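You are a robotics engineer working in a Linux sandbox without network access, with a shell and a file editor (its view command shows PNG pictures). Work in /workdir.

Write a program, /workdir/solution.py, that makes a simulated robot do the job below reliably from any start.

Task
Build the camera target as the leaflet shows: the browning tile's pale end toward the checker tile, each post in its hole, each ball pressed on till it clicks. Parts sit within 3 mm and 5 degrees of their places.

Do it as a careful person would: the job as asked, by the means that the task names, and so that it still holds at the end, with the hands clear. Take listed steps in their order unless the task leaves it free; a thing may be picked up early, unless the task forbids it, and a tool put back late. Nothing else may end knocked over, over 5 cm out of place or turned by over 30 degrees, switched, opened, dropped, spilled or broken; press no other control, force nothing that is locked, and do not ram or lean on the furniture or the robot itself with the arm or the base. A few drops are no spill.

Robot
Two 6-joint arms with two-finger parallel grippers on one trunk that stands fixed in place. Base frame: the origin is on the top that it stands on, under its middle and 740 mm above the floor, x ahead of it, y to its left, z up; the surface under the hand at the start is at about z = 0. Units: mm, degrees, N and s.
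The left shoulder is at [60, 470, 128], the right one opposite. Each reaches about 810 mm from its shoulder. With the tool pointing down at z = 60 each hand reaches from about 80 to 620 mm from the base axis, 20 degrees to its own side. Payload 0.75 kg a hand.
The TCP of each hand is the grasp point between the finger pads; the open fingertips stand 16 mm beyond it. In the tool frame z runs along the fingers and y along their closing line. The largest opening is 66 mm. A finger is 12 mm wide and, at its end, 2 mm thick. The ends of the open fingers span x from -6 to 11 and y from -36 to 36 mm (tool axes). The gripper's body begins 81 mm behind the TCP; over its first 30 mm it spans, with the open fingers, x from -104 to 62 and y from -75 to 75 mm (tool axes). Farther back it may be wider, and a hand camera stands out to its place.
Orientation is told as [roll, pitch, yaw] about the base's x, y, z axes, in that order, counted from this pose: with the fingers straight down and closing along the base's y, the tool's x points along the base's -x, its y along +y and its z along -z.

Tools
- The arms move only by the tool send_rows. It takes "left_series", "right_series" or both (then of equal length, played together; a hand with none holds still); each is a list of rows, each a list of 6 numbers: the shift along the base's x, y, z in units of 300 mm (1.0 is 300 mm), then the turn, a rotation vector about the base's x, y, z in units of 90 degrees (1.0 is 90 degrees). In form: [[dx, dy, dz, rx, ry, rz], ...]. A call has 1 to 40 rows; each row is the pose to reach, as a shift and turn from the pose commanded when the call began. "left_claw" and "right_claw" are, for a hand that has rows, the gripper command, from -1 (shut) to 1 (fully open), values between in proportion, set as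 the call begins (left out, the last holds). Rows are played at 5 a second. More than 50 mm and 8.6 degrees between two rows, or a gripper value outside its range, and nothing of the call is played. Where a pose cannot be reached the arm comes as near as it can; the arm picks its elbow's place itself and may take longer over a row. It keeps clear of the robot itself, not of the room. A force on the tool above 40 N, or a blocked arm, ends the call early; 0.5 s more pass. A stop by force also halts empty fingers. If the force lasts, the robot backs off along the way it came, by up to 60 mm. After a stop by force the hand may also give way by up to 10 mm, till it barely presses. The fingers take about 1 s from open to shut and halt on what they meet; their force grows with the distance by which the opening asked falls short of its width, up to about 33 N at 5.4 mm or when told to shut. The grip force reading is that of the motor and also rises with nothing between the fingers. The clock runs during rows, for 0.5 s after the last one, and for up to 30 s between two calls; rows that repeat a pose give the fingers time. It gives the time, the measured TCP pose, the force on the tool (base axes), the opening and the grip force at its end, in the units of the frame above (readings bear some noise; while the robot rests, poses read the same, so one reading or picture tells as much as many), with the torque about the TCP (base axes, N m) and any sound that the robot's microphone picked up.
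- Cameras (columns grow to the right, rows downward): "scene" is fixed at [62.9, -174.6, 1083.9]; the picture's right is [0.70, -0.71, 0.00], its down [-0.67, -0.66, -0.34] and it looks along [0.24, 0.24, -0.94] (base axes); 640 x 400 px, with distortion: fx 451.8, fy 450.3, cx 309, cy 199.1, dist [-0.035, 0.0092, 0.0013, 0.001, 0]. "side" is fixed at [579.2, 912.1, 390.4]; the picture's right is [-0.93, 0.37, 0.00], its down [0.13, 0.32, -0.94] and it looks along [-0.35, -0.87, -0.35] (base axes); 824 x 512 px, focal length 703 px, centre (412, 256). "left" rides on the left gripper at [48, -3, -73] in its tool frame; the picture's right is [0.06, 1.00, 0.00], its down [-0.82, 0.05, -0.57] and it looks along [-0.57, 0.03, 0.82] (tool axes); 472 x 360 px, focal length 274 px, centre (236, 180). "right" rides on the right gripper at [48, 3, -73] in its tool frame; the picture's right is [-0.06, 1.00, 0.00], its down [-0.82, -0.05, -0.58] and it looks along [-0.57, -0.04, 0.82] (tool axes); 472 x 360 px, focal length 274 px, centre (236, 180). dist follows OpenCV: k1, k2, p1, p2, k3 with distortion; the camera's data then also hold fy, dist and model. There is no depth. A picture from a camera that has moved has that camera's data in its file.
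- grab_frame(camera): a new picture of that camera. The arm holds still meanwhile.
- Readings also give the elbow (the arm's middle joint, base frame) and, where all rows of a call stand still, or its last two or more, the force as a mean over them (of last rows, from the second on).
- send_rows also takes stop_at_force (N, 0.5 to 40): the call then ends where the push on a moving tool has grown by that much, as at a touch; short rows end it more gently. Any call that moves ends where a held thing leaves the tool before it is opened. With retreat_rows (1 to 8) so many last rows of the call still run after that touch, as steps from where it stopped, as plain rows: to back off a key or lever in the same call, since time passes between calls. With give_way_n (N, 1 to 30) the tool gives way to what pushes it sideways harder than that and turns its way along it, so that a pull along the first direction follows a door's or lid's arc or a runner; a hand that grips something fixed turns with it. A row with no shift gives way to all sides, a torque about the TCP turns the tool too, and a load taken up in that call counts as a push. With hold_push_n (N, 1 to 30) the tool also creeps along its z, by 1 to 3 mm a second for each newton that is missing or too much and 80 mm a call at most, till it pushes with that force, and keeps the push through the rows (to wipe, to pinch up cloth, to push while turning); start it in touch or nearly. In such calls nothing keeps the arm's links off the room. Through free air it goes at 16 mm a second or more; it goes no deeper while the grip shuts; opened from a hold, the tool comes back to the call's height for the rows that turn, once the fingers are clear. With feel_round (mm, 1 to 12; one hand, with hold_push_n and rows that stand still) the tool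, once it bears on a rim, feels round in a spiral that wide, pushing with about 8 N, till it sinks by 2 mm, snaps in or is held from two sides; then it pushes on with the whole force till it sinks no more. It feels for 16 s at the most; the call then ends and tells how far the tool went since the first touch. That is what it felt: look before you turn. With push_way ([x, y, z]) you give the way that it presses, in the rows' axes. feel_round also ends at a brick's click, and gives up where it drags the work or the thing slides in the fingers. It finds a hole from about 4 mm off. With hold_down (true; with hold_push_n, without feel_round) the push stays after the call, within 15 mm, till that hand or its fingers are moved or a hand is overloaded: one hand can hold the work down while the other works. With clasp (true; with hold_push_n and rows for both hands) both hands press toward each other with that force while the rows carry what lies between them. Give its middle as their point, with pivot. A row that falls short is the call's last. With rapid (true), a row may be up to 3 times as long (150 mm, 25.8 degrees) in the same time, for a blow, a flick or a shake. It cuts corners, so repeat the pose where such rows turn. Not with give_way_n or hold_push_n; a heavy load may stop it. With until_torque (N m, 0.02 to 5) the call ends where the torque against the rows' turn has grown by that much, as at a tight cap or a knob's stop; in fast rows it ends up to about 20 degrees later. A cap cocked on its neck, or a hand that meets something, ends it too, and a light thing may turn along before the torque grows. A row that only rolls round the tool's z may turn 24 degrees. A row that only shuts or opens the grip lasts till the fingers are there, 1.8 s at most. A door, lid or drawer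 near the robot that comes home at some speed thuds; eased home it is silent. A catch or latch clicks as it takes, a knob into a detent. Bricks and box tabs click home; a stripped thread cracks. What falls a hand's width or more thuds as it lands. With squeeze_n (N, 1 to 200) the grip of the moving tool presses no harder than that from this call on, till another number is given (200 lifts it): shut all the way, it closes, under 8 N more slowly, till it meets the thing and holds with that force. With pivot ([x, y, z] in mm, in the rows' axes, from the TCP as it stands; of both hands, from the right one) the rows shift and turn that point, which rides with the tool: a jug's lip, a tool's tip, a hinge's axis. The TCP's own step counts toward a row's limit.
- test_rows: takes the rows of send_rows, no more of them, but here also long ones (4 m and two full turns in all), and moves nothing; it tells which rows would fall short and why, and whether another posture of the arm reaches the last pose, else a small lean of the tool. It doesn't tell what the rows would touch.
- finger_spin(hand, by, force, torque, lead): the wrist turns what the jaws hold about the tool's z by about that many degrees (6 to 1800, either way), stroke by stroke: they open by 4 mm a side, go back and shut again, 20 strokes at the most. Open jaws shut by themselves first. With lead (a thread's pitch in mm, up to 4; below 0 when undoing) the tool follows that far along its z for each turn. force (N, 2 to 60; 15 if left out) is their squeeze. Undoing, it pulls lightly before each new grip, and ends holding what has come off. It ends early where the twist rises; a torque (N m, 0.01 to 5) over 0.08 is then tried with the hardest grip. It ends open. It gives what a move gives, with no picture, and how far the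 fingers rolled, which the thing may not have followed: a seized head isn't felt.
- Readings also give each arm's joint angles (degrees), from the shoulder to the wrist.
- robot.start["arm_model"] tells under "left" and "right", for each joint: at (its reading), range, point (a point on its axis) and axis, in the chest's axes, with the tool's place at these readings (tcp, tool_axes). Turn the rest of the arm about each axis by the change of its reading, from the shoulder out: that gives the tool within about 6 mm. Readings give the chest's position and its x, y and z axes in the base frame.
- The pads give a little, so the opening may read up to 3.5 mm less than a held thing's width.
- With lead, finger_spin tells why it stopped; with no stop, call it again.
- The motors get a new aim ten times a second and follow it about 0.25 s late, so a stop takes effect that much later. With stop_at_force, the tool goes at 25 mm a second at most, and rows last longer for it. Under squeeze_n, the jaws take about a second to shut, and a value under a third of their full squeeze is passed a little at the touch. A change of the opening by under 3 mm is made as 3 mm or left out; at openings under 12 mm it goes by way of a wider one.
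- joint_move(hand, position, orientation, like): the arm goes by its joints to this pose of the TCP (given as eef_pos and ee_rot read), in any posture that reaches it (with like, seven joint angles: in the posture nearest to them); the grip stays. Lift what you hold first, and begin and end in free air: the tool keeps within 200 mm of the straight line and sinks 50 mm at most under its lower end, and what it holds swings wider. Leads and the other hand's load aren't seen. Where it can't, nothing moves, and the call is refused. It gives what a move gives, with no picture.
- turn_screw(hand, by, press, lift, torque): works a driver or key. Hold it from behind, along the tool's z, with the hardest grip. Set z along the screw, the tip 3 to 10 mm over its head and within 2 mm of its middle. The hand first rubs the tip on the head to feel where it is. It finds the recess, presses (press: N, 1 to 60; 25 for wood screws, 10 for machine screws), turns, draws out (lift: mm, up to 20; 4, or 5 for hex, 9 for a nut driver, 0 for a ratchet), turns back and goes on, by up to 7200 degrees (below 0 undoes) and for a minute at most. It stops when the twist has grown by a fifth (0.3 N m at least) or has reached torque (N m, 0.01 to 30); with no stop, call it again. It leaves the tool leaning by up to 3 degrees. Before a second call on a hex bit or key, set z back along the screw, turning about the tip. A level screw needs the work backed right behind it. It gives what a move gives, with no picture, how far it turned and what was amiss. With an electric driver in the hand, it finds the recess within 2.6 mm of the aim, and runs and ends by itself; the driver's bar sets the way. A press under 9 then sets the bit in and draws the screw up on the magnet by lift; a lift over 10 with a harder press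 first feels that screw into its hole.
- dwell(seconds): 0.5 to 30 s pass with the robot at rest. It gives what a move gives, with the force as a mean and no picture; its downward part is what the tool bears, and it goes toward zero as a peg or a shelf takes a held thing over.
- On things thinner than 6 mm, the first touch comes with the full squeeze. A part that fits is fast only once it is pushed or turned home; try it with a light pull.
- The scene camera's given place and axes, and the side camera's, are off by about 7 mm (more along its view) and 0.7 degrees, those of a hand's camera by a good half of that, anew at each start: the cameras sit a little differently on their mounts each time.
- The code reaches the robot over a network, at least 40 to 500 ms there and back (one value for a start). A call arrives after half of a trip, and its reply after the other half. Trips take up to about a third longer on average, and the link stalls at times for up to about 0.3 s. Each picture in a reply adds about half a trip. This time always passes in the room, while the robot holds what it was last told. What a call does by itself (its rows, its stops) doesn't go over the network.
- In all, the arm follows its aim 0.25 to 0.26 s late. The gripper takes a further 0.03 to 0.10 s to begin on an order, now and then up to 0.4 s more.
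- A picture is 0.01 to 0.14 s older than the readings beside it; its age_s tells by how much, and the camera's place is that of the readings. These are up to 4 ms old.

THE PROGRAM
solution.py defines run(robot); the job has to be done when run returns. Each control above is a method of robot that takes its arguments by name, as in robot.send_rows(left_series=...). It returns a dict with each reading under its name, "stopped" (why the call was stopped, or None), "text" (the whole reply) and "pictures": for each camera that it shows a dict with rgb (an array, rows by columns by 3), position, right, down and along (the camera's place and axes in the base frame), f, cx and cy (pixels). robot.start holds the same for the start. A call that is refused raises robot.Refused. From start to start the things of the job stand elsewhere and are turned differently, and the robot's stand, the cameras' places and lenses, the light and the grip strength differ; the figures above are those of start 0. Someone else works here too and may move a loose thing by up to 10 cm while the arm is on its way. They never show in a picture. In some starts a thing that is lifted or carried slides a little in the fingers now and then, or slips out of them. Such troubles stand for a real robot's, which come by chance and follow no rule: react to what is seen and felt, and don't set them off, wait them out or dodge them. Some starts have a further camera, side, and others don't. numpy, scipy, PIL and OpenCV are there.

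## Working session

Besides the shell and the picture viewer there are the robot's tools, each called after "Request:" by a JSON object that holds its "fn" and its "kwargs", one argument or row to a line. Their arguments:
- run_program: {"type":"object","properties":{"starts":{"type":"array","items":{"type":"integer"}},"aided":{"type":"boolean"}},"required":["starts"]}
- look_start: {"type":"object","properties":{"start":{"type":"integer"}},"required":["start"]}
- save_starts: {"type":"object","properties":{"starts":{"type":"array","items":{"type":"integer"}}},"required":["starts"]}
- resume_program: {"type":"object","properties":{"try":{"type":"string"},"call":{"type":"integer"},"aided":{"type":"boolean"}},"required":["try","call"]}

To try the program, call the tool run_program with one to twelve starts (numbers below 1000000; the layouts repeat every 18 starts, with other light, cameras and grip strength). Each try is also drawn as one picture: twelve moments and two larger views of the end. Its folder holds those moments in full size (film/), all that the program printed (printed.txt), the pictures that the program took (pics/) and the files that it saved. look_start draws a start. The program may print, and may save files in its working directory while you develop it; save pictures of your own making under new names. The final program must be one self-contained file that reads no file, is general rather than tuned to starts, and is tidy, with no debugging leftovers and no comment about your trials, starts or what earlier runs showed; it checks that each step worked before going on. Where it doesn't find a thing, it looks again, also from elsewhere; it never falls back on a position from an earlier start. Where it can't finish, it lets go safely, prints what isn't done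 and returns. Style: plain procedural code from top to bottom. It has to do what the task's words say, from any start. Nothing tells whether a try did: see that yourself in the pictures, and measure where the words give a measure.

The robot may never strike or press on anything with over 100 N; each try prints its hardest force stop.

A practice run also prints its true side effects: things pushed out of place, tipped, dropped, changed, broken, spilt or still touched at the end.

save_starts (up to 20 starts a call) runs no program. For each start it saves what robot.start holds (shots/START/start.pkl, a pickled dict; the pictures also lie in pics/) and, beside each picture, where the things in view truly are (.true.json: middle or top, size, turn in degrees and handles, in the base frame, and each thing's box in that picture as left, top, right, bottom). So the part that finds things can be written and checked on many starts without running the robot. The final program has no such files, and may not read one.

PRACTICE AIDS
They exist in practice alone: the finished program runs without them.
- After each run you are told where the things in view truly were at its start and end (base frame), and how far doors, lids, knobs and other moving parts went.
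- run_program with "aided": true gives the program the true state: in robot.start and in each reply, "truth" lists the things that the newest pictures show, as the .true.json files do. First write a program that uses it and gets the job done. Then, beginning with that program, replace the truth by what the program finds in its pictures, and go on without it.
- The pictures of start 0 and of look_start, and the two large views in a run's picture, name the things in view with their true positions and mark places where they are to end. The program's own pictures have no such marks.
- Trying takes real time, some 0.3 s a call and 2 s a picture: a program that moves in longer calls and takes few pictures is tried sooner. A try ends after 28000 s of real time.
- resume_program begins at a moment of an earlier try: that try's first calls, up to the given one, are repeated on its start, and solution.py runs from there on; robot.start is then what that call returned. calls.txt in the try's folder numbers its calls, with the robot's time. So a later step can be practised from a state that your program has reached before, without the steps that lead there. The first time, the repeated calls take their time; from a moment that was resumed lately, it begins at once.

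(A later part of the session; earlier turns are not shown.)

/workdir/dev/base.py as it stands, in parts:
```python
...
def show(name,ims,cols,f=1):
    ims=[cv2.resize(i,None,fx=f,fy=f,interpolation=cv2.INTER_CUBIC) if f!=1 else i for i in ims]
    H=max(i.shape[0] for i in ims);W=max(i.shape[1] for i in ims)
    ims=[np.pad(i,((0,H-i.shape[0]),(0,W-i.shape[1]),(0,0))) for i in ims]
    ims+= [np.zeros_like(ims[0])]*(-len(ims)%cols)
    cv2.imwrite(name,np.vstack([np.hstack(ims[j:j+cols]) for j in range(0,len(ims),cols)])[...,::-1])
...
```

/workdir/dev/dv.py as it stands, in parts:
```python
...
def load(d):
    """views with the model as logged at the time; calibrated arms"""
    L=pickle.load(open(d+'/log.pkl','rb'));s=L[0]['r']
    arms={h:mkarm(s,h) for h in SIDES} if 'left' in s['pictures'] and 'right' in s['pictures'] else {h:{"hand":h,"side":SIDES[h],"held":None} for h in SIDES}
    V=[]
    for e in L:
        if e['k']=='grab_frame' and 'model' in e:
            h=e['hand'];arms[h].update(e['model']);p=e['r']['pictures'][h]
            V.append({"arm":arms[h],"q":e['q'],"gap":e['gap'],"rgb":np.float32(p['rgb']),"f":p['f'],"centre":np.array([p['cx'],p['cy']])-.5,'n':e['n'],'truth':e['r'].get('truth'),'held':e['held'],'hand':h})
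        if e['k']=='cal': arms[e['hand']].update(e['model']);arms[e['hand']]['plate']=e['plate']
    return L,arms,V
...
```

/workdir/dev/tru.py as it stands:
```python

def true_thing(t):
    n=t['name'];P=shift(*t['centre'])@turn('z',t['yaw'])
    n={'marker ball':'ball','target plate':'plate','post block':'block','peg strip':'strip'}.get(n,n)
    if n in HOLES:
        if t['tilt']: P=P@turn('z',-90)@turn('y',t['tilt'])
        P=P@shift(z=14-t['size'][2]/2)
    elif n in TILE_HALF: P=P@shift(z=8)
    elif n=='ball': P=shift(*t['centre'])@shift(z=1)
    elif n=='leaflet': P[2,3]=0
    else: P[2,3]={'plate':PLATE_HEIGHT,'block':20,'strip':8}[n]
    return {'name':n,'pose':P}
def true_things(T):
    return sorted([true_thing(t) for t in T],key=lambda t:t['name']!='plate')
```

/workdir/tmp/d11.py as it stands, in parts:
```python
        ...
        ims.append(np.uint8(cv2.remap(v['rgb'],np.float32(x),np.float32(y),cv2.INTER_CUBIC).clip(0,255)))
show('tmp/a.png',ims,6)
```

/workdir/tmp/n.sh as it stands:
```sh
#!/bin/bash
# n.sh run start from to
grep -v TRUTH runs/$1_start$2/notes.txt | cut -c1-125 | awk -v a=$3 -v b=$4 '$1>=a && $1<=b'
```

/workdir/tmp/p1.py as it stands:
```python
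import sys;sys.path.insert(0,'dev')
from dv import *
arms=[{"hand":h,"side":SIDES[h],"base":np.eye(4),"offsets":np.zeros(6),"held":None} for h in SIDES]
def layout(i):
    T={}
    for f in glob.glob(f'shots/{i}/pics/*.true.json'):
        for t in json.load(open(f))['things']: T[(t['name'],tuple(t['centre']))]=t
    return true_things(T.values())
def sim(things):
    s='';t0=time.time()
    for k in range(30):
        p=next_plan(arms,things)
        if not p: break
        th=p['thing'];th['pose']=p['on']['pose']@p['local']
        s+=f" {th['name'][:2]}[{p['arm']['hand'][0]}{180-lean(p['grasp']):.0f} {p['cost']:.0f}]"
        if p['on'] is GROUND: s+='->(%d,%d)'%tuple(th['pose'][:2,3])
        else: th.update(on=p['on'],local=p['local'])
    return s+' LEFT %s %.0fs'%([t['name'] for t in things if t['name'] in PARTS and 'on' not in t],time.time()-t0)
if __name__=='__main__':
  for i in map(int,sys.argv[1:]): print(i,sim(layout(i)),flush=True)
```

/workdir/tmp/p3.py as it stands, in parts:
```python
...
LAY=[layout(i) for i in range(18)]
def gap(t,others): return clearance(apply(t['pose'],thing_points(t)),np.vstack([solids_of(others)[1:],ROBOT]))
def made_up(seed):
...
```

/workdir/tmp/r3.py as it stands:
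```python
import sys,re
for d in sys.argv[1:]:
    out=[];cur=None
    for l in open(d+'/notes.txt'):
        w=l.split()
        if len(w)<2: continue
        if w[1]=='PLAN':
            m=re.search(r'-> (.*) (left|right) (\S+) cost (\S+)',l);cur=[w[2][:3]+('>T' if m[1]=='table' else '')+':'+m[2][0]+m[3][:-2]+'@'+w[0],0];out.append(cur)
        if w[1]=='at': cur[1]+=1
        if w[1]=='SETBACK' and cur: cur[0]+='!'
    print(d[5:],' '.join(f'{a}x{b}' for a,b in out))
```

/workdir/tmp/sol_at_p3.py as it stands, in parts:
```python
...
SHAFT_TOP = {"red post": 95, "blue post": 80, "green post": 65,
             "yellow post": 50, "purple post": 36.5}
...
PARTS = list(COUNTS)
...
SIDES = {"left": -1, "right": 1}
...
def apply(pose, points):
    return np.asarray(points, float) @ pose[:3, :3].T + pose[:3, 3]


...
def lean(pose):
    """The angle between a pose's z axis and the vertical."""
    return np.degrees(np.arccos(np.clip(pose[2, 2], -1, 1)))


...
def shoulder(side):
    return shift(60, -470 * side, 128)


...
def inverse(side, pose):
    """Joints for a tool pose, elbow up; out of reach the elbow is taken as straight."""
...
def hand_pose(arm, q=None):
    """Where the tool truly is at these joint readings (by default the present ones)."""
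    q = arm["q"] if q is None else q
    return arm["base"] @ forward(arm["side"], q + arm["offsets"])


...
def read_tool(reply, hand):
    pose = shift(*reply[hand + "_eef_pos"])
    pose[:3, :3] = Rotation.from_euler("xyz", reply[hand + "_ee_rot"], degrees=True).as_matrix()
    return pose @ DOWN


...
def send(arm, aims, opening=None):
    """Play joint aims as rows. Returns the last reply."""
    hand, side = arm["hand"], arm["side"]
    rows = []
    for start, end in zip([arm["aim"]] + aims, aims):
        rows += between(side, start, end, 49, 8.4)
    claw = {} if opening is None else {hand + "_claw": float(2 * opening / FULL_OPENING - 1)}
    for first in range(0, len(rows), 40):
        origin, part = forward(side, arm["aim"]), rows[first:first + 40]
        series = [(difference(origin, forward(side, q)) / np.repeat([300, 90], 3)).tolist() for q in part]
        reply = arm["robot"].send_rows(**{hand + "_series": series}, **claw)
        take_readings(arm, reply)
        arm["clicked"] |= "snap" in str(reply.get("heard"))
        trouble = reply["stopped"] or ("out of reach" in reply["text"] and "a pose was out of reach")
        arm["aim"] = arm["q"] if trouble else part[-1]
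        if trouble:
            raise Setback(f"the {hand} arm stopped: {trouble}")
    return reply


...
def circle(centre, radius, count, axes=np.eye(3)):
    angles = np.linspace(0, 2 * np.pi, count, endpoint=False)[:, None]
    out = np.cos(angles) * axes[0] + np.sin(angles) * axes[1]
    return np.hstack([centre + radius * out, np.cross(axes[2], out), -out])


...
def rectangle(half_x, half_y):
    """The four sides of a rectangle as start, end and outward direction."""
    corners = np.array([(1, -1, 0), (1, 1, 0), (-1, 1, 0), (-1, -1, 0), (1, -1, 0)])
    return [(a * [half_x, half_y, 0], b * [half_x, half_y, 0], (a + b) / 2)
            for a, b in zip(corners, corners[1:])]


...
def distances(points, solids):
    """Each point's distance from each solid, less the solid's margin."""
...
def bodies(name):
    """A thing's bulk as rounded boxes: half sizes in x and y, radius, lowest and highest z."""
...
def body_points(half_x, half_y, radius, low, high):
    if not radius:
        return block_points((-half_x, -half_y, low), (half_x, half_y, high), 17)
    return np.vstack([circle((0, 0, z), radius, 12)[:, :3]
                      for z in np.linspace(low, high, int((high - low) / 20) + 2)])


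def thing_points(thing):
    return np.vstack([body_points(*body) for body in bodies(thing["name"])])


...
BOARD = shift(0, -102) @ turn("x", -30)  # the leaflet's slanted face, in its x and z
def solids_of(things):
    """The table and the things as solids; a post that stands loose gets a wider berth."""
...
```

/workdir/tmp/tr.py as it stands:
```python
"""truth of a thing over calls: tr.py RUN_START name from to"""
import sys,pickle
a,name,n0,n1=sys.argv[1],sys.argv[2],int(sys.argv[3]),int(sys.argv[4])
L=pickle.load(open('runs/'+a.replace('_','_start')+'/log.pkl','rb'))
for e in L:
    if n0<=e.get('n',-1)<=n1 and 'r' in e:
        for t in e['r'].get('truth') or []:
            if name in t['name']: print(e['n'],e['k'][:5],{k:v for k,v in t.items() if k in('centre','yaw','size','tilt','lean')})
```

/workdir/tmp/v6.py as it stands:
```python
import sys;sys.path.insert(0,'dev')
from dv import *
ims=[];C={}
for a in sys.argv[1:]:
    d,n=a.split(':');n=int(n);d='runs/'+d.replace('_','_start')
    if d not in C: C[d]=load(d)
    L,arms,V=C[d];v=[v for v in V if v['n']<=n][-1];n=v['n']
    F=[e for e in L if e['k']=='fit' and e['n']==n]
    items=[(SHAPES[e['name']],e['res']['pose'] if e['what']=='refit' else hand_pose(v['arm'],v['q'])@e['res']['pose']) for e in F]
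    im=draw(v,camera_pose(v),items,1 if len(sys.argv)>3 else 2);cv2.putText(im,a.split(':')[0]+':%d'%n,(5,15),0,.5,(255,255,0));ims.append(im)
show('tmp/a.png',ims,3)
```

```bash
cd /workdir; python tmp/r3.py runs/021_start* | cut -c1-330; wc -l tmp/p3.txt; grep -v "LEFT \[\]" tmp/p3.txt | cut -c1-300; tmp/n.sh 021 107 305 360 | grep -v cand | cut -c1-110
```

```text
021_start103 che:r0@66x1 bro:r0@98x1 yel:l15@131x1 gre:l30@159x1 blu:l15@187x1 red:l75@216x1 pur>T:l115@245x0 pur:l60@266x2 bal:r0@304x1 bal:l15@338x1 bal:r0@370x1 bal:r0@406!x0 bal:r0@460!x20 bal:r0@643x19 bal:r30@774x1
021_start104 che:r0@66x1 bro:r0@93!x0 bro:r0@149x1 pur:l15@181x1 yel:l15@211x1 gre:l15@240x1 blu:l15@268x1 red:l60@294x1 bal:r0@329x1 bal:r15@363x10 bal:r15@443x1 bal:l0@476x1 bal:r0@592x1
021_start106 che:r0@66x2 bro:r0@100x1 yel:l0@127x1 gre:r15@159x1 blu:l15@187x2 red:l75@222x1 pur>T:l95@251x0 pur:l60@272x2 bal:r0@307x1 bal:r0@338x1 bal:r0@368x1 bal:r0@399x1 bal:r15@429x1
021_start107 che:r0@66x2 bro:r0@106x1 pur:l30@132x1 yel:l30@163x1 gre:r30@193x1 blu:l30@222x1 red:l75@249x1 bal:r15@275x1 bal:r15@305!x20 bal:r15@494x6 bal:r0@542x1 bal:r15@575x1 bal:r30@608x1
021_start97 che:r30@66x2 bro:r0@99x1 pur:l15@127x1 yel:l15@159x1 gre:l15@187x2 blu:l15@226x1 red:l75@256x1 bal:r15@289x1 bal:l30@320x1 bal:r15@349x1 bal:r30@378x1 bal>T:r0@415x0 bal:l0@437x1
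021_start98 che:r0@66x1 bro:r0@91x1 pur:l15@121x1 yel:l15@150x1 gre:l15@177x2 blu:l15@209x1 red:l60@236x1 bal:r15@265x1 bal:r0@299x1 bal:r30@329x1 bal:r15@364x1 bal:r15@396x2
80 tmp/p3.txt
4  ch[r0 3] br[r0 3] pu[l30 4] ye[l15 2] gr[l30 6] bl[l15 4] re[l60 6] ba[r0 1] ba[l0 2] ba[r0 1] ba[r15 5] LEFT ['ball'] 11s
23  br[r15 4] ch[r0 2]->(210,-20) ch[l0 1] pu[l0 3] gr[l0 3] bl[l15 3] re[l60 7] ba[r15 4] ba[r15 5] ba[l0 2] ba[l0 1] LEFT ['yellow post', 'ball'] 41s
30  ch[r30 7] br[r0 3] ye[l0 3] gr[l15 2] bl[l15 3] re[l60 7] pu[l95 20]->(120,115) pu[l60 11] ba[r0 2] ba[r30 7] ba[r15 4] ba[l15 6] LEFT ['ball'] 23s
33  ch[r15 5] br[r0 3]->(165,25) br[l0 1] pu[l15 2] gr[l15 2] bl[l15 3] re[l60 8] ba[l0 2] ba[l0 3] ba[r30 7] ba[r0 2] LEFT ['yellow post', 'ball'] 42s
34  ch[r30 8] br[r0 4] pu[l0 3] ye[l0 3] gr[l15 3] bl[l15 3] re[l60 6] ba[r0 2] ba[r30 7] ba[r15 5] ba[r30 7] LEFT ['ball'] 17s
36  ch[r0 2] br[r0 2] ye[l15 3] gr[r15 3] bl[l15 4] re[l60 7] pu[l115 22]->(165,115) pu[l60 11] ba[l30 7] ba[l0 2] ba[r0 1] ba[r0 2] LEFT ['ball'] 25s
42  pu[l15 2] ye[l15 3] gr[l15 3] bl[l15 3] re[l60 6] ba[r15 4] ba[l0 1] ba[r15 4] ba[r30 7] ba[l45 13] LEFT ['checker tile', 'browning tile'] 21s
47  br[r0 3] ye[l45 7] bl[l15 3] re[l75 8] ba[r30 7] ba[r30 7] ba[l30 9] LEFT ['checker tile', 'green post', 'purple post', 'ball', 'ball'] 63s
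57  br[r15 4] pu[l45 11] ye[l0 2] gr[l15 3] bl[l15 3] re[l60 7] ba[r0 2] ba[r30 7] ba[r15 4] ba[l0 1] LEFT ['checker tile', 'ball'] 14s
66  ch[r0 2] br[r0 1] pu[l45 17] ye[l15 3] gr[r30 4] bl[l15 3] re[l60 7] ba[r15 4] ba[r0 2] ba[r0 1] ba[r0 1] LEFT ['ball'] 7s
305    refit ball m0.98 s1.00 [ 0.  -0.  -1.1 -0.  -0.  -0. ]
305    miss [ 0.  -0.  -1.1 -0.  -0.  -0. ]
305 PLAN ball [ 215.8 -218.3   15. ] -> yellow post right 15.0 cost 4.3 546.8
307    refit ball m0.98 s1.00 [-1.1 -2.1 -2.7 -0.  -0.   0. ]
307    neck 1.24 195
309    refit ball m1.00 s1.00 [ 0.6  0.2  2.4  0.  -0.  -0. ]
311    refit ball m1.00 s1.00 [ 0.   0.1  0.2  0.  -0.  -0. ]
314    gap 21.4
316    held ball m0.93 s0.58 [ 0.2 -0.3 -0.1 -0.  -0.  -0. ]
318    refit plate m1.00 s0.17 [-0.5 -0.4 -0.3 -0.  -0.   0.1]
320    held ball m0.97 s0.60 [ 0.3 -0.   1.1  0.   0.   0. ]
320    refit plate m1.00 s0.19 [-0.4  0.8  0.2  0.   0.  -0.1]
320    refit yello m1.00 s0.74 [ 0.2  0.  -0.1 -0.1  0.2  0. ]
324    held ball m1.00 s0.60 [-0.  -0.   0.1  0.  -0.   0. ]
324    refit plate m1.00 s0.17 [ 0.   0.2 -0.2 -0.  -0.   0. ]
324    refit yello m0.96 s0.68 [ 0.2  0.  -0.1 -0.1  0.2  0. ]
325    at [-0.3 -0.3 11.3] [0. 0.]
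326    lower [1.  1.5 9.1]
327    lower [ 0.4 -0.6 12. ]
328    held ball m0.90 s0.60 [ 0.   0.  -0.1 -0.   0.  -0. ]
328    refit plate m1.00 s0.16 [ 0.1 -0.2  0.1  0.   0.  -0. ]
328    refit yello m0.90 s0.67 [ 0.3  0.1 -0.2 -0.   0.2 -0. ]
329    at [-0.1  0.7 12.2] [0. 0.]
330    lower [1.1 1.  8.8]
331    lower [-0.8 -0.4 10.9]
332    held ball m0.86 s0.60 [-0.   0.   0.1 -0.   0.  -0. ]
332    refit plate m0.99 s0.16 [-0.2  0.1 -0.1  0.   0.   0. ]
332    refit yello m0.84 s0.69 [ 0.4  0.3 -0.1 -0.1  0.2  0. ]
333    at [-0.2  0.  11.3] [-0.1 -0.6]
334    lower [0.8 0.8 9. ]
335    lower [-0.  -0.7 11.4]
336    held ball m0.86 s0.60 [ 0. -0. -0.  0. -0.  0.]
336    refit plate m1.00 s0.16 [ 0.4 -0.1 -0.  -0.  -0.   0. ]
336    refit yello m0.83 s0.70 [ 0.4  0.3 -0.1 -0.1  0.1  0. ]
338    at [ 0.4  0.5 10.6] [0.6 0.8]
339    lower [2.  1.9 9.2]
340    lower [ 0.4  1.3 14. ]
341    held ball m0.93 s0.60 [-0.  -0.   0.1 -0.   0.  -0. ]
341    refit plate m0.99 s0.17 [-0.1  0.1 -0.1 -0.   0.  -0. ]
341    refit yello m0.99 s0.67 [ 0.3  0.1 -0.1 -0.1  0.2  0. ]
345    at [-0.6 -0.4 10. ] [-0.9 -0.4]
346    lower [1.  0.5 9.1]
347    lower [-0.4 -0.6 13.6]
348    held ball m0.93 s0.60 [ 0.  0. -0. -0.  0. -0.]
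348    refit plate m0.98 s0.16 [-0.2  0.1  0.2  0.  -0.   0. ]
348    refit yello m0.85 s0.68 [ 0.2  0.  -0.1  0.   0.1  0. ]
352    at [-0.2  0.3 12.1] [ 0.7 -0.4]
353    lower [0.6 2.5 9.2]
354    lower [ 0.1  1.2 14.5]
355    held ball m0.93 s0.60 [ 0. -0.  0. -0. -0. -0.]
355    refit plate m1.00 s0.17 [ 0.1 -0.2 -0.1 -0.  -0.   0. ]
355    refit yello m0.93 s0.67 [ 0.4  0.3 -0.1 -0.2  0.2  0. ]
357    at [ 0.5  0.9 11.3] [-0.   1.2]
358    lower [2.5 2.  9.3]
359    lower [ 0.7 -0.2 11.5]
360    held ball m0.97 s0.60 [ 0.   0.  -0.1  0.   0.   0. ]
360    refit plate m0.99 s0.16 [-0.1 -0.  -0.  -0.   0.  -0. ]
360    refit yello m0.94 s0.68 [ 0.3  0.2 -0.1 -0.1  0.2  0. ]
```

```bash
cd /workdir; cat > tmp/o4.py <<'EOF'
"""held ball vs stud: estimated and true. o4.py RUN_START colour from to rows"""
import sys;sys.path.insert(0,'dev')
from dv import *
a,name,n0,n1=sys.argv[1],sys.argv[2]+' post',int(sys.argv[3]),int(sys.argv[4])
L,arms,V=load('runs/'+a.replace('_','_start'));D=[];held=post=None
for e in L:
    if not n0<=e.get('n',-1)<=n1: continue
    if e['k']=='fit' and e['what']=='held': held=e['res']['pose']
    if e['k']=='fit' and e['name']==name: post=e['res']['pose']
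    if e['k']=='grab_frame': hand=e['hand'];q=e['q'];T=e['r'].get('truth') or []
    if e['k']=='send_rows' and post is not None: q=inverse(SIDES[hand],read_tool(e['r'],hand));T=e['r'].get('truth') or []
    if (e['k']=='send_rows' or (e['k']=='fit' and e['name']==name)) and held is not None and post is not None:
        tp=[t for t in T if t['name']==name];tb=[t for t in T if 'ball' in t['name']]
        if not tp or not tb: continue
        tp=tp[0];tb=min(tb,key=lambda t:norm(np.subtract(t['centre'],tp['centre'])))
        P=hand_pose(arms[hand],q)@held;m=P[:3,3]-apply(post,(0,0,SHAFT_TOP[name]+15))
        t=np.array(tb['centre'])-(*tp['centre'][:2],22+SHAFT_TOP[name]+14)
        D.append((e['k']=='fit',*(t-m)))
        if len(D)<int(sys.argv[5]): print(e['n'],e['k'][:4],'est',m.round(1),'lean %.1f'%lean(P),'true',t.round(1),'tilt',tb.get('tilt'),tp.get('tilt'),'err',(t-m).round(1))
D=np.array(D)
for k in (1,0): print('pic' if k else 'move',D[D[:,0]==k,1:].mean(0),D[D[:,0]==k,1:].std(0))
EOF
python tmp/o4.py 021_107 yellow 318 445 22; tmp/n.sh 021 107 494 542 | grep -E "at |lower|press|miss|held" | cut -c1-90 | head -50; grep PLAN runs/021_start103/notes.txt runs/021_start104/notes.txt | grep ball | cut -c1-130
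```

```text
320 fit est [ 1.  -1.7 36.6] lean 0.3 true [ 1. -1. 36.] tilt 14 0 err [-0.   0.7 -0.6]
321 send est [ 1.2 -0.3 19.9] lean 0.2 true [ 1.  0. 20.] tilt 14 0 err [-0.2  0.3  0.1]
322 send est [-0.1 -1.6 17.3] lean 0.7 true [-1. -1. 17.] tilt 14 0 err [-0.9  0.6 -0.3]
323 send est [ 0.9 -0.2 17.4] lean 0.2 true [ 0.  0. 17.] tilt 14 0 err [-0.9  0.2 -0.4]
324 fit est [ 0.9 -0.4 17.6] lean 0.2 true [ 0.  0. 17.] tilt 14 0 err [-0.9  0.4 -0.6]
325 send est [-0.3 -0.3 11.3] lean 0.4 true [-1.  0. 11.] tilt 14 0 err [-0.7  0.3 -0.3]
326 send est [1.  1.5 9.1] lean 0.7 true [1. 1. 9.] tilt 14 2 err [ 0.  -0.5 -0.1]
327 send est [ 0.4 -0.6 12. ] lean 0.1 true [ 0.  0. 11.] tilt 14 0 err [-0.4  0.6 -1. ]
328 fit est [ 0.2 -0.4 12. ] lean 0.1 true [ 0.  0. 11.] tilt 14 0 err [-0.2  0.4 -1. ]
329 send est [-0.1  0.7 12.2] lean 0.2 true [ 0.  1. 12.] tilt 14 0 err [ 0.1  0.3 -0.2]
330 send est [1.1 1.  8.8] lean 0.5 true [1. 2. 8.] tilt 14 0 err [-0.1  1.  -0.8]
331 send est [-0.8 -0.4 10.9] lean 0.4 true [-1.  0. 10.] tilt 14 0 err [-0.2  0.4 -0.9]
332 fit est [-0.7 -0.7 10.9] lean 0.4 true [-1.  0. 10.] tilt 14 0 err [-0.3  0.7 -0.9]
333 send est [-0.2  0.  11.3] lean 0.2 true [-1.  1. 11.] tilt 14 0 err [-0.8  1.  -0.3]
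334 send est [0.7 0.3 9. ] lean 0.4 true [0. 0. 8.] tilt 14 1 err [-0.7 -0.3 -1. ]
335 send est [-0.1 -1.3 11.4] lean 0.4 true [-1.  0. 11.] tilt 14 0 err [-0.9  1.3 -0.4]
336 fit est [-0.4 -1.2 11.5] lean 0.4 true [-1.  0. 11.] tilt 14 0 err [-0.6  1.2 -0.5]
337 send est [-0.3 -0.6 10. ] lean 0.5 true [0. 0. 9.] tilt 14 0 err [ 0.3  0.6 -1. ]
338 send est [ 0.4  0.5 10.6] lean 0.2 true [ 0.  1. 10.] tilt 14 0 err [-0.4  0.5 -0.6]
339 send est [2.6 2.7 9.2] lean 0.9 true [1. 2. 9.] tilt 14 2 err [-1.6 -0.7 -0.2]
340 send est [ 1.   2.1 14. ] lean 0.2 true [ 1.  3. 14.] tilt 14 0 err [0.  0.9 0. ]
pic [-0.22  0.63 -0.56] [0.3  0.35 0.27]
move [-0.35  0.38 -0.57] [0.41 0.53 0.33]
498    held ball m1.00 s0.60 [-0.1 -0.  -0.1 -0.   0.  -0. ]
502    held ball m1.00 s0.60 [-0.  0.  0. -0.  0. -0.]
503    at [ 0.1  0.1 10.7] [0. 0.]
504    lower [1.9 1.8 9.2]
505    lower [ 0.4  0.9 12.3]
506    held ball m0.97 s0.60 [-0.  0.  0.  0.  0.  0.]
508    at [-0.  -0.4 10.7] [0. 0.]
509    lower [1.6 2.  9.5]
510    lower [-0.1  0.7 11.4]
511    held ball m0.93 s0.60 [-0.  0. -0.  0. -0.  0.]
512    at [-0.6 -0.2 11.6] [-0.1 -0.6]
513    lower [1.5 2.5 9.3]
514    lower [ 0.   0.8 13.1]
515    held ball m0.93 s0.60 [ 0. -0. -0.  0. -0.  0.]
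516    at [ 0.6  1.3 10.9] [0.6 0.8]
517    lower [1.9 2.2 8.9]
518    lower [-0.7  0.6 13.1]
519    held ball m0.97 s0.60 [-0. -0.  0. -0.  0. -0.]
522    at [-0.3 -0.6 12. ] [-0.9 -0.4]
523    lower [1.3 1.6 8.8]
524    lower [ 0.2 -0.2 12. ]
525    held ball m0.90 s0.60 [-0.  0.  0. -0.  0. -0.]
529    at [ 1.1  0.5 11.1] [ 0.7 -0.4]
530    lower [0.9 0.4 4.7]
531    lower [1.7 1.3 3.4]
532    lower [3.1 1.5 2.4]
533    press 8 [3.  1.3 1.8]
534    press 12 [2.  1.  0.3]
535    press 16 [ 1.1  0.5 -0. ]
536    press 20 [ 0.7  0.1 -0.3]
537    press 24 [ 0.2  0.2 -1. ]
538    press 28 [-0.2 -0.  -2. ]
542    miss [-0.6  0.2 -0.2 -0.   0.  -0. ]
runs/021_start103/notes.txt:304 PLAN ball [ 155.8 -302.6   15. ] -> purple post right 0.0 cost 1.4 560.7
runs/021_start103/notes.txt:338 PLAN ball [148.8 -99.1  15.8] -> yellow post left 15.0 cost 3.4 609.0
runs/021_start103/notes.txt:370 PLAN ball [ 318.4 -270.4   15. ] -> green post right 0.0 cost 1.5 660.7
runs/021_start103/notes.txt:406 PLAN ball [ 322.5 -173.9   15. ] -> blue post right 0.0 cost 3.7 706.4
runs/021_start103/notes.txt:460 PLAN ball [ 369.9 -198.    15. ] -> blue post right 0.0 cost 3.0 774.5
runs/021_start103/notes.txt:643 PLAN ball [ 370.3 -197.9   15. ] -> blue post right 0.0 cost 2.7 1040.0
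runs/021_start103/notes.txt:774 PLAN ball [ 295.  -230.6   15. ] -> red post right 30.0 cost 7.1 1237.1
runs/021_start104/notes.txt:329 PLAN ball [  99.7 -209.7   15. ] -> purple post right 0.0 cost 3.0 562.0
runs/021_start104/notes.txt:363 PLAN ball [ 218.1 -447.1   15. ] -> yellow post right 15.0 cost 3.8 603.6
runs/021_start104/notes.txt:443 PLAN ball [ 147.7 -366.    15. ] -> green post right 15.0 cost 6.3 705.8
runs/021_start104/notes.txt:476 PLAN ball [388.1  30.7  15. ] -> blue post left 0.0 cost 2.6 754.5
runs/021_start104/notes.txt:592 PLAN ball [ 257.  -297.3   22.8] -> red post right 0.0 cost 10.4 921.8
```

```bash
cd /workdir; cat > tmp/o5.py <<'EOF'
"""true tilt of the handled ball during each ball plan"""
import sys,pickle,re,numpy as np
for d in sys.argv[1:]:
    L=pickle.load(open(d+'/log.pkl','rb'));P=[];N={}
    lines=[l for l in open(d+'/notes.txt')]
    for l in lines:
        w=l.split()
        if len(w)>2 and w[1]=='PLAN': P.append([int(w[0]),w[2],re.search(r'-> (.*) cost',l)[1],0,None])
        if len(w)>2 and w[1]=='at': P[-1][3]+=1
        if len(w)>2 and w[1]=='gap': P[-1][4]=int(w[0])
    for p,nx in zip(P,P[1:]+[[10**6]]):
        if p[1]!='ball' or not p[4]: continue
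        s=[];
        for e in L:
            if p[4]-3<=e.get('n',-1)<min(nx[0],p[4]+22) and e['k']=='send_rows':
                h=p[2].split()[-2];tcp=np.array(e['r'][h+'_eef_pos'])
                B=[t for t in e['r'].get('truth') or [] if 'ball' in t['name'] and np.linalg.norm(t['centre']-tcp)<45]
                if B:
                    b=min(B,key=lambda t:np.linalg.norm(t['centre']-tcp))
                    if not s or abs(b['tilt']-s[-1][1])>1: s.append((e['n']-p[4],b['tilt']))
        if max([t for _,t in s]+[0])>3 or p[3]>2: print(d[5:],p[0],p[2],'x%d'%p[3],s)
EOF
python tmp/o5.py runs/021_* runs/020_* runs/018_* runs/017_*
```

```text
021_start103 338 yellow post left 15.0 x1 [(-3, 0), (3, 15), (5, 0)]
021_start103 460 blue post right 0.0 x20 [(-3, 0), (3, 16)]
021_start103 774 red post right 30.0 x1 [(-3, 0), (3, 45), (5, 0)]
021_start104 363 yellow post right 15.0 x10 [(-3, 0), (3, 13)]
021_start104 592 red post right 0.0 x1 [(-3, 0), (3, 15), (5, 0)]
021_start107 305 yellow post right 15.0 x20 [(-2, 0), (3, 33), (5, 14)]
021_start107 575 blue post right 15.0 x1 [(-3, 0), (3, 15), (5, 1)]
021_start107 608 red post right 30.0 x1 [(-3, 0), (3, 15), (5, 0)]
021_start97 289 purple post right 15.0 x1 [(-2, 0), (3, 30), (5, 0)]
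021_start97 320 yellow post left 30.0 x1 [(-2, 0), (3, 30), (5, 0)]
021_start97 349 green post right 15.0 x1 [(-3, 0), (3, 45), (5, 0)]
021_start98 329 green post right 30.0 x1 [(-3, 0), (3, 45), (5, 0)]
020_start100 395 green post left 30.0 x1 [(-3, 0), (3, 30), (5, 0)]
020_start101 285 purple post left 15.0 x1 [(-2, 0), (3, 15), (5, 0)]
020_start101 314 yellow post left 30.0 x1 [(-2, 0), (3, 30), (5, 0)]
020_start101 344 green post left 15.0 x1 [(-3, 0), (3, 15), (5, 0)]
020_start101 376 blue post left 15.0 x1 [(-3, 0), (3, 15), (5, 0)]
020_start102 419 blue post left 0.0 x1 [(-3, 0), (3, 15), (5, 0)]
020_start103 360 purple post right 0.0 x4 [(-2, 0), (5, 8)]
020_start103 527 red post right 30.0 x1 [(-3, 0), (3, 45), (5, 0)]
020_start104 610 green post left 0.0 x2 [(-3, 0), (14, 4)]
020_start104 724 red post right 0.0 x1 [(-3, 0), (3, 15), (5, 0)]
020_start105 438 green post left 30.0 x1 [(-3, 0), (3, 30), (5, 0)]
020_start105 506 red post right 0.0 x1 [(-2, 0), (3, 15), (5, 1)]
020_start107 309 yellow post right 15.0 x10 [(-3, 0), (3, 14)]
020_start107 427 blue post right 15.0 x1 [(-3, 0), (3, 15), (5, 0)]
020_start107 457 red post left 15.0 x1 [(-2, 0), (3, 30), (5, 0)]
020_start96 400 red post right 30.0 x1 [(-3, 0), (3, 44), (5, 0)]
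020_start97 360 purple post right 15.0 x1 [(-2, 0), (3, 30), (5, 0), (7, 2), (10, 0)]
020_start97 393 yellow post left 30.0 x1 [(-3, 0), (3, 30), (5, 0)]
020_start97 456 blue post right 45.0 x1 [(-3, 0), (3, 75), (5, 0)]
020_start98 487 green post right 30.0 x1 [(-2, 0), (3, 45), (5, 0)]
020_start98 593 red post right 65.0 x0 [(-3, 0), (3, 80), (5, 1), (16, 68)]
020_start99 371 blue post left 30.0 x1 [(-3, 0), (3, 30), (5, 0)]
018_start75 705 green post right 30.0 x1 [(-3, 0), (3, 30), (5, 1)]
018_start75 737 blue post right 15.0 x1 [(-3, 0), (3, 30), (5, 0)]
018_start75 769 red post right 45.0 x1 [(-3, 0), (3, 75), (5, 1)]
018_start76 316 yellow post right 15.0 x0 [(-3, 0), (3, 31), (10, 17)]
018_start76 838 blue post right 15.0 x14 [(-2, 0), (3, 30), (5, 15)]
018_start76 955 red post right 45.0 x1 [(-3, 0), (3, 75), (5, 1)]
018_start77 312 purple post left 30.0 x1 [(-3, 0), (3, 30), (5, 0)]
018_start77 340 yellow post left 15.0 x1 [(-3, 0), (3, 15), (5, 0)]
018_start77 372 green post left 30.0 x1 [(-3, 0), (3, 29), (5, 0), (16, 2), (18, 0)]
018_start79 380 yellow post left 15.0 x1 [(-3, 0), (3, 15), (5, 0)]
018_start80 522 purple post right 15.0 x1 [(-3, 0), (3, 30), (5, 0)]
018_start81 296 yellow post left 30.0 x1 [(-3, 0), (3, 31), (5, 1)]
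018_start81 367 blue post left 30.0 x1 [(-3, 0), (3, 30), (5, 0)]
018_start82 355 green post left 30.0 x1 [(-2, 0), (3, 45), (5, 1)]
018_start83 393 purple post left 15.0 x1 [(-3, 0), (3, 15), (5, 0)]
018_start83 430 yellow post right 45.0 x1 [(-3, 0), (3, 15), (5, 1)]
018_start83 466 green post left 15.0 x1 [(-2, 0), (3, 30), (5, 0)]
018_start83 498 blue post left 15.0 x1 [(-3, 0), (3, 14), (5, 1)]
018_start83 533 red post left 30.0 x1 [(-3, 0), (3, 29), (5, 1)]
017_start72 257 purple post left 15.0 x1 [(-3, 0), (3, 15), (5, 1)]
017_start72 289 yellow post right 45.0 x1 [(-3, 0), (3, 16), (5, 1)]
017_start72 325 green post right 15.0 x2 [(-3, 0), (3, 30), (5, 0)]
017_start72 365 blue post left 15.0 x1 [(-3, 0), (3, 15), (5, 0)]
017_start73 307 purple post left 15.0 x1 [(-2, 0), (3, 15), (5, 0), (7, 2), (10, 0)]
017_start73 340 yellow post left 30.0 x1 [(-3, 0), (3, 30), (5, 1)]
017_start73 370 green post right 15.0 x1 [(-3, 0), (3, 29), (5, 0)]
017_start85 468 yellow post right 15.0 x1 [(-3, 0), (3, 30), (5, 1)]
017_start85 569 red post right 30.0 x1 [(-2, 0), (3, 15), (5, 1)]
```

```bash
cd /workdir; tmp/n.sh 021 104 500 596 | cut -c1-120 | grep -vE "held|refit|post|tile" | head -40; cat > tmp/d13.py <<'EOF'
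import sys;sys.path.insert(0,'dev');sys.path.insert(0,'tmp')
from d10 import *
a=sys.argv[1];d,n=a.split(':');L,arms,V=load('runs/'+d.replace('_','_start'))
for st in L:
    if st['k']=='stock':
        print(st['n'],[(t['name'],t['pose'][:3,3].round(1).tolist(),round(lean(t['pose']),1)) for t in st['things'] if t['name'] in('strip','block') or (t['name']=='ball' and not t['on'] and t['pose'][2,3]>18)])
EOF
python tmp/d13.py 021_104:0; python tmp/d13.py 020_98:0; python tmp/tr.py 021_104 strip 0 30 | head -1;  python - <<'EOF'
import json,glob
for f in glob.glob('/workdir/shots/14/pics/*.true.json')[:1]:
    for t in json.load(open(f))['things']:
        if 'strip' in t['name'] or 'block' in t['name']: print(t)
EOF
```

```text
500    lower [-0.5 -0.1  1. ]
501    press 8 [-0.5 -0.1  0.9]
502    press 12 [-0.3 -0.4  0.9]
503    press 16 [-0.3 -0.1 -0.2]
507    miss [ 0.2 -0.3 -0.4  0.   0.  -0. ]
550    leaflet 0.6052259823825261
550    cand block [298.3 278.9  19.6] 0  1.00 True [1.0, 1.0, 1.0]
550    cand block [298.2 278.9  19.6] 0  1.00 True [1.0, 1.0, 1.0]
550    cand block [298.2 249.2  19.6] 0  0.80 True [0.73, 0.45, 0.86]
550    cand block [298.1 309.1  19.6] 0  0.69 True [0.66, 0.58, 0.5, 0.73]
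550    cand strip [ 233.3 -268.9    8.1] 0  0.94 True [0.92, 0.96, 0.89, 0.9]
550    cand strip [ 233.3 -268.9    8.1] 0  0.94 True [0.92, 0.96, 0.88, 0.9]
550    cand strip [ 219.8 -179.5    9.6] 0  0.68 True [0.56, 0.65, 0.7]
550    cand ball [279.5  79.3 102. ] 0 on 1.12 True [0.5, 0.37, 0.95, 0.89]
550    cand ball [283.   29.5  73.5] 0 on 1.11 True [0.41, 0.87, 0.96]
550    cand ball [219.6  75.1 117. ] 0 on 1.10 True [0.5, 0.98, 0.38, 0.81]
550    cand ball [163.3  21.   87. ] 0 on 0.94 True [0.37, 0.42, 0.73, 0.74]
550    cand ball [ 257.5 -296.5   21.1] 0  0.91 True [0.86, 0.85, 0.95, 0.88]
550    cand ball [ 257.3 -297.    22.4] 0  0.91 False [0.86, 0.89, 0.93, 0.86]
550    cand ball [615.9  48.2  11.7] 0  0.67 True [0.66, 0.67, 0.67]
550    cand ball [ 98.2  64.4 132.5] 0  0.57 True [0.65, 0.5, 0.22]
550 STOCK lacking [] placed 11
592    leaflet 0.6101694975387841
592    cand block [298.3 279.3  19.3] 0  1.00 True [1.0, 1.0, 1.0, 1.0]
592    cand block [298.2 279.3  19.4] 0  1.00 True [1.0, 1.0, 1.0, 1.0]
592    cand block [298.1 249.4  19.8] 0  0.85 True [0.65, 0.82, 0.78, 0.87]
592    cand block [298.2 308.8  19.5] 0  0.83 True [0.59, 0.95, 0.72, 0.68]
592    cand strip [ 233.2 -268.4    8. ] 0  1.00 True [0.95, 1.0, 0.94, 1.0]
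592    cand strip [ 233.2 -268.5    8. ] 0  1.00 True [0.95, 1.0, 0.94, 1.0]
592    cand strip [ 219.6 -181.1    9.9] 1  0.71 True [0.52, 0.31, 0.82, 0.6]
592    cand ball [279.4  79.4 102. ] 0 on 1.20 True [0.48, 1.0, 1.0, 0.97]
592    cand ball [219.5  75.1 117. ] 0 on 1.20 True [0.48, 1.0, 1.0, 0.86]
592    cand ball [282.9  29.5  73.5] 0 on 1.14 True [0.5, 0.88, 0.92, 0.97]
592    cand ball [163.2  21.1  87. ] 0 on 1.06 True [0.48, 0.42, 1.0, 0.72]
592    cand ball [ 257.  -297.3   22.8] 0  0.88 True [0.75, 0.9, 0.85, 0.8]
592    cand ball [ 257.4 -297.7   21.7] 0  0.86 False [0.76, 0.88, 0.85, 0.83]
592    cand ball [613.4  49.4  11.9] 0  0.68 True [0.68, 0.69]
592    cand ball [621.9 -34.   13.8] 0  0.59 True [0.67]
592 STOCK lacking [] placed 11
594    neck 1.09 325
66 [('block', [298.0, 279.0, 19.4], np.float64(0.1)), ('strip', [233.1, -269.0, 8.0], np.float64(0.0)), ('ball', [257.7, -297.1, 21.2], np.float64(0.0))]
149 [('block', [298.1, 278.9, 19.5], np.float64(0.2)), ('strip', [233.1, -268.9, 7.8], np.float64(0.1)), ('ball', [257.1, -296.4, 20.7], np.float64(0.0))]
550 [('block', [298.3, 278.9, 19.6], np.float64(0.1)), ('strip', [233.3, -268.9, 8.1], np.float64(0.2)), ('ball', [257.5, -296.5, 21.1], np.float64(0.0))]
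592 [('block', [298.3, 279.3, 19.3], np.float64(0.1)), ('strip', [233.2, -268.4, 8.0], np.float64(0.3)), ('ball', [257.0, -297.3, 22.8], np.float64(0.0))]
663 [('block', [298.3, 278.9, 19.4], np.float64(0.0)), ('strip', [233.4, -268.6, 8.0], np.float64(0.3))]
66 [('block', [342.1, 328.4, 19.7], np.float64(0.0)), ('strip', [289.5, -251.2, 7.9], np.float64(0.2)), ('ball', [282.0, -262.2, 22.5], np.float64(0.1))]
323 [('block', [342.0, 328.7, 19.9], np.float64(0.2)), ('strip', [289.6, -251.0, 7.5], np.float64(0.2)), ('ball', [282.6, -260.7, 20.2], np.float64(0.3))]
593 [('block', [342.3, 328.3, 19.5], np.float64(0.1)), ('strip', [289.6, -251.0, 8.1], np.float64(0.3)), ('ball', [281.7, -261.9, 23.0], np.float64(0.3))]
663 [('block', [342.3, 328.4, 19.6], np.float64(0.0)), ('strip', [289.7, -251.2, 8.0], np.float64(0.2)), ('ball', [281.0, -261.4, 23.1], np.float64(0.3))]
736 [('block', [342.5, 328.7, 19.7], np.float64(0.2)), ('strip', [289.5, -251.3, 8.1], np.float64(0.3))]
1 joint {'centre': [235.0, -268.0, 7.0], 'size': [240.0, 40.0, 13.0], 'yaw': -82.0, 'tilt': 0}
{'name': 'post block', 'centre': [300.0, 280.0, 10.0], 'size': [250.0, 60.0, 20.0], 'yaw': -90.0, 'tilt': 0, 'foot_top_z': [0.0, 20.0], 'box': [220, 91, 340, 190]}
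{'name': 'peg strip', 'centre': [235.0, -268.0, 7.0], 'size': [240.0, 40.0, 13.0], 'yaw': -82.0, 'tilt': 0, 'foot_top_z': [0.0, 13.0], 'box': [418, 307, 533, 399]}
```

```bash
cd /workdir; cat > tmp/p4.py <<'EOF'
"""draw made-up layouts with what is left: p4.py seeds"""
import sys;sys.path.insert(0,'dev');sys.path.insert(0,'tmp')
from p3 import *
ims=[]
COL={'red post':(220,0,0),'blue post':(0,0,255),'green post':(0,150,0),'yellow post':(200,170,0),'purple post':(150,0,200),'ball':(90,90,90),'plate':(0,0,0),'checker tile':(0,160,160),'browning tile':(200,120,40),'block':(200,170,130),'strip':(130,130,170),'leaflet':(255,0,255)}
def px(p): return np.int32(np.c_[(700-p[:,1])*.33,(720-p[:,0])*.33])
for s in map(int,sys.argv[1:]):
    things=made_up(s);r=sim(things);im=np.full((260,462,3),255,np.uint8)
    for t in things:
        if t['name']=='leaflet': cv2.polylines(im,[px(apply(t['pose']@BOARD,[(-210,0,0),(210,0,0),(210,0,312),(-210,0,312)]))],True,COL['leaflet']);continue
        for b in bodies(t['name']): cv2.polylines(im,[cv2.convexHull(px(apply(t['pose'],body_points(*b))))],True,COL[t['name']])
        if t['name'] in PARTS and 'on' not in t: print(s,t['name'],t['pose'][:3,3].round(),[round(norm(t['pose'][:2,3]-shoulder(k)[:2,3])) for k in(-1,1)],'gap %.0f'%gap(t,[o for o in things if o is not t]))
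    for c,r_ in (((0,0),30),((60,470),100),((60,-470),100)): cv2.circle(im,tuple(int(v) for v in px(np.array([c]))[0]),int(r_*.33),(0,0,0))
    cv2.putText(im,str(s),(5,15),0,.5,(0,0,0));cv2.rectangle(im,(0,0),(461,259),(0,0,0));ims.append(im)
show('tmp/a.png',ims,3)
EOF
python tmp/p4.py 4 23 30 33 34 36 42 47 57 66; python - <<'EOF'
import sys;sys.path.insert(0,'/workdir/dev');sys.path.insert(0,'/workdir/tmp')
from p3 import *
for kind in ('ball','post','tile'):
    print(kind,sorted(round(min(norm(t['pose'][:2,3]-shoulder(k)[:2,3]) for k in(-1,1))) for l in LAY for t in l if t['name'].endswith(kind))[::-1][:8],sorted(round(min(norm(t['pose'][:2,3]-shoulder(k)[:2,3]) for k in(-1,1))) for l in LAY for t in l if t['name'].endswith(kind))[:6],
      'leaf',sorted(round(distances(apply(t['pose'],thing_points(t)),solids_of([x for x in l if x['name']=='leaflet'])[1:2]).min()) for l in LAY for t in l if t['name'].endswith(kind) and any(x['name']=='leaflet' for x in l))[:6])
EOF
```

```text
4 ball [ 522. -371.   15.] [960, 473] gap 27
23 yellow post [608.  53.  14.] [689, 758] gap 23
23 ball [ 379. -226.   15.] [766, 402] gap 40
30 ball [ 472. -272.   15.] [848, 457] gap 26
33 yellow post [637.  30.  14.] [726, 764] gap 40
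33 ball [ 249. -150.   15.] [648, 372] gap 18
34 ball [466. -42.  15.] [654, 590] gap 18
36 ball [ 493. -192.   15.] [791, 515] gap 40
42 checker tile [ 481. -175.   16.] [770, 515] gap 14
42 browning tile [ 479. -393.   16.] [959, 426] gap 32
47 checker tile [ 494. -124.   16.] [736, 555] gap 33
47 green post [513.  37.  14.] [627, 679] gap 34
47 purple post [562. 106.  14.] [620, 764] gap 22
47 ball [ 205. -457.   15.] [938, 146] gap 19
47 ball [ 321. -295.   15.] [808, 314] gap 40
57 checker tile [ 496. -148.   16.] [757, 542] gap 28
57 ball [554. -43.  15.] [712, 653] gap 35
66 ball [536.  -9.  15.] [675, 663] gap 23
ball [639, 582, 572, 564, 562, 551, 548, 492] [138, 144, 147, 147, 149, 154] leaf [12, 20, 29, 33, 37, 38]
post [675, 616, 585, 584, 581, 574, 551, 550] [132, 148, 150, 150, 163, 164] leaf [30, 31, 61, 91, 102, 110]
tile [530, 529, 510, 510, 507, 491, 475, 461] [180, 213, 221, 243, 256, 287] leaf [9, 10, 12, 18, 20, 22]
```

View /workdir/tmp/a.png

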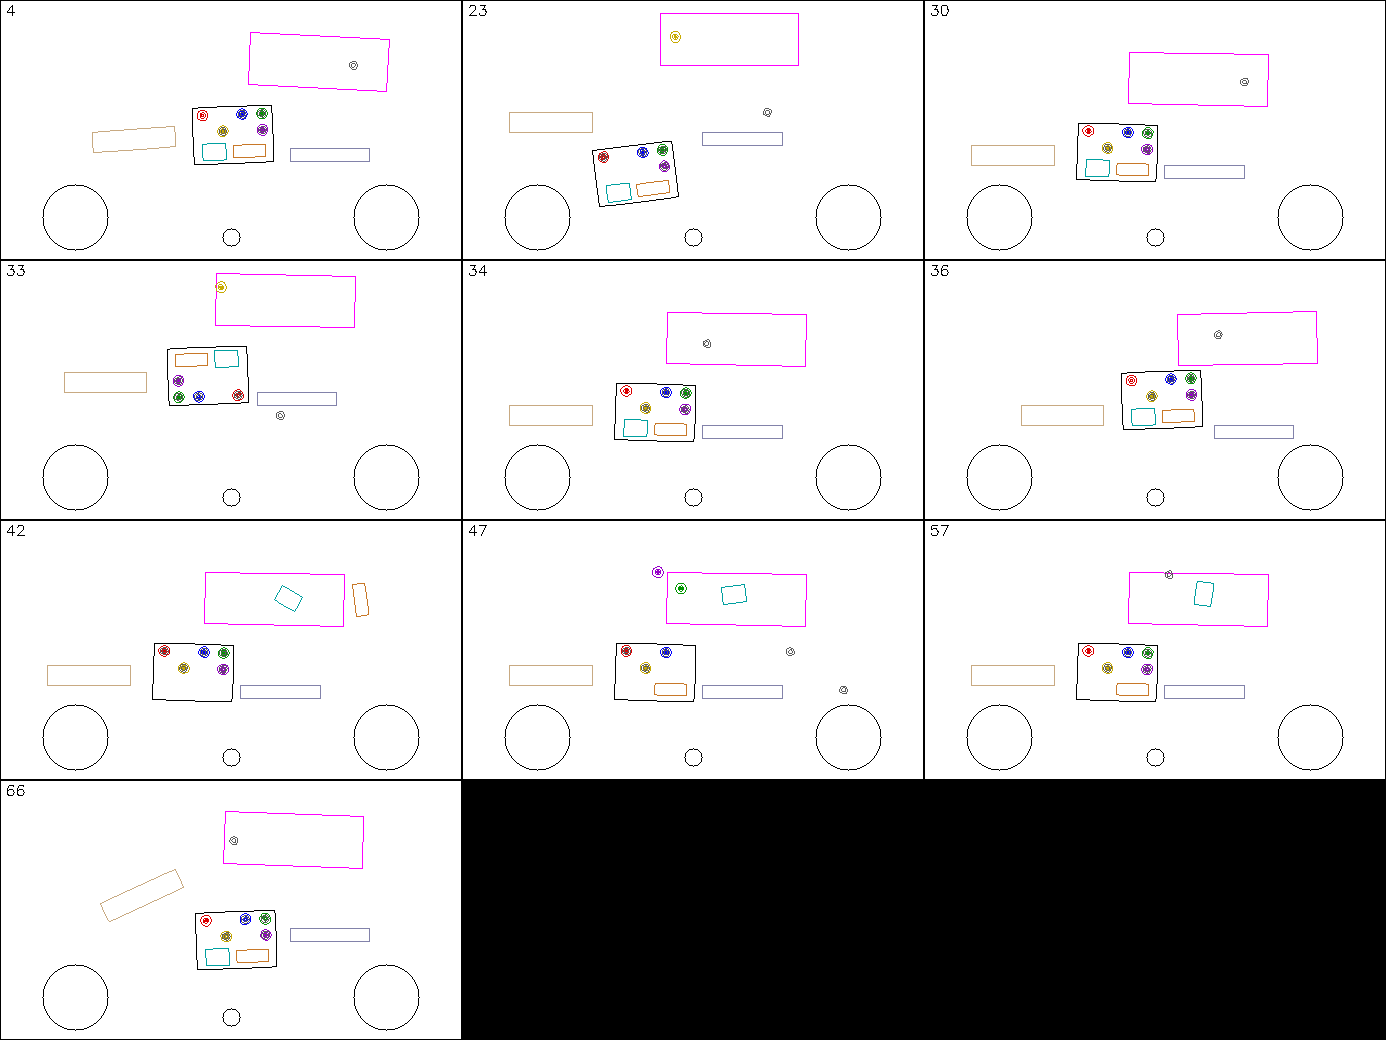

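```bash
cd /workdir; python tmp/v6.py 021_104:594 021_104:596
```

```text
(no output)
```

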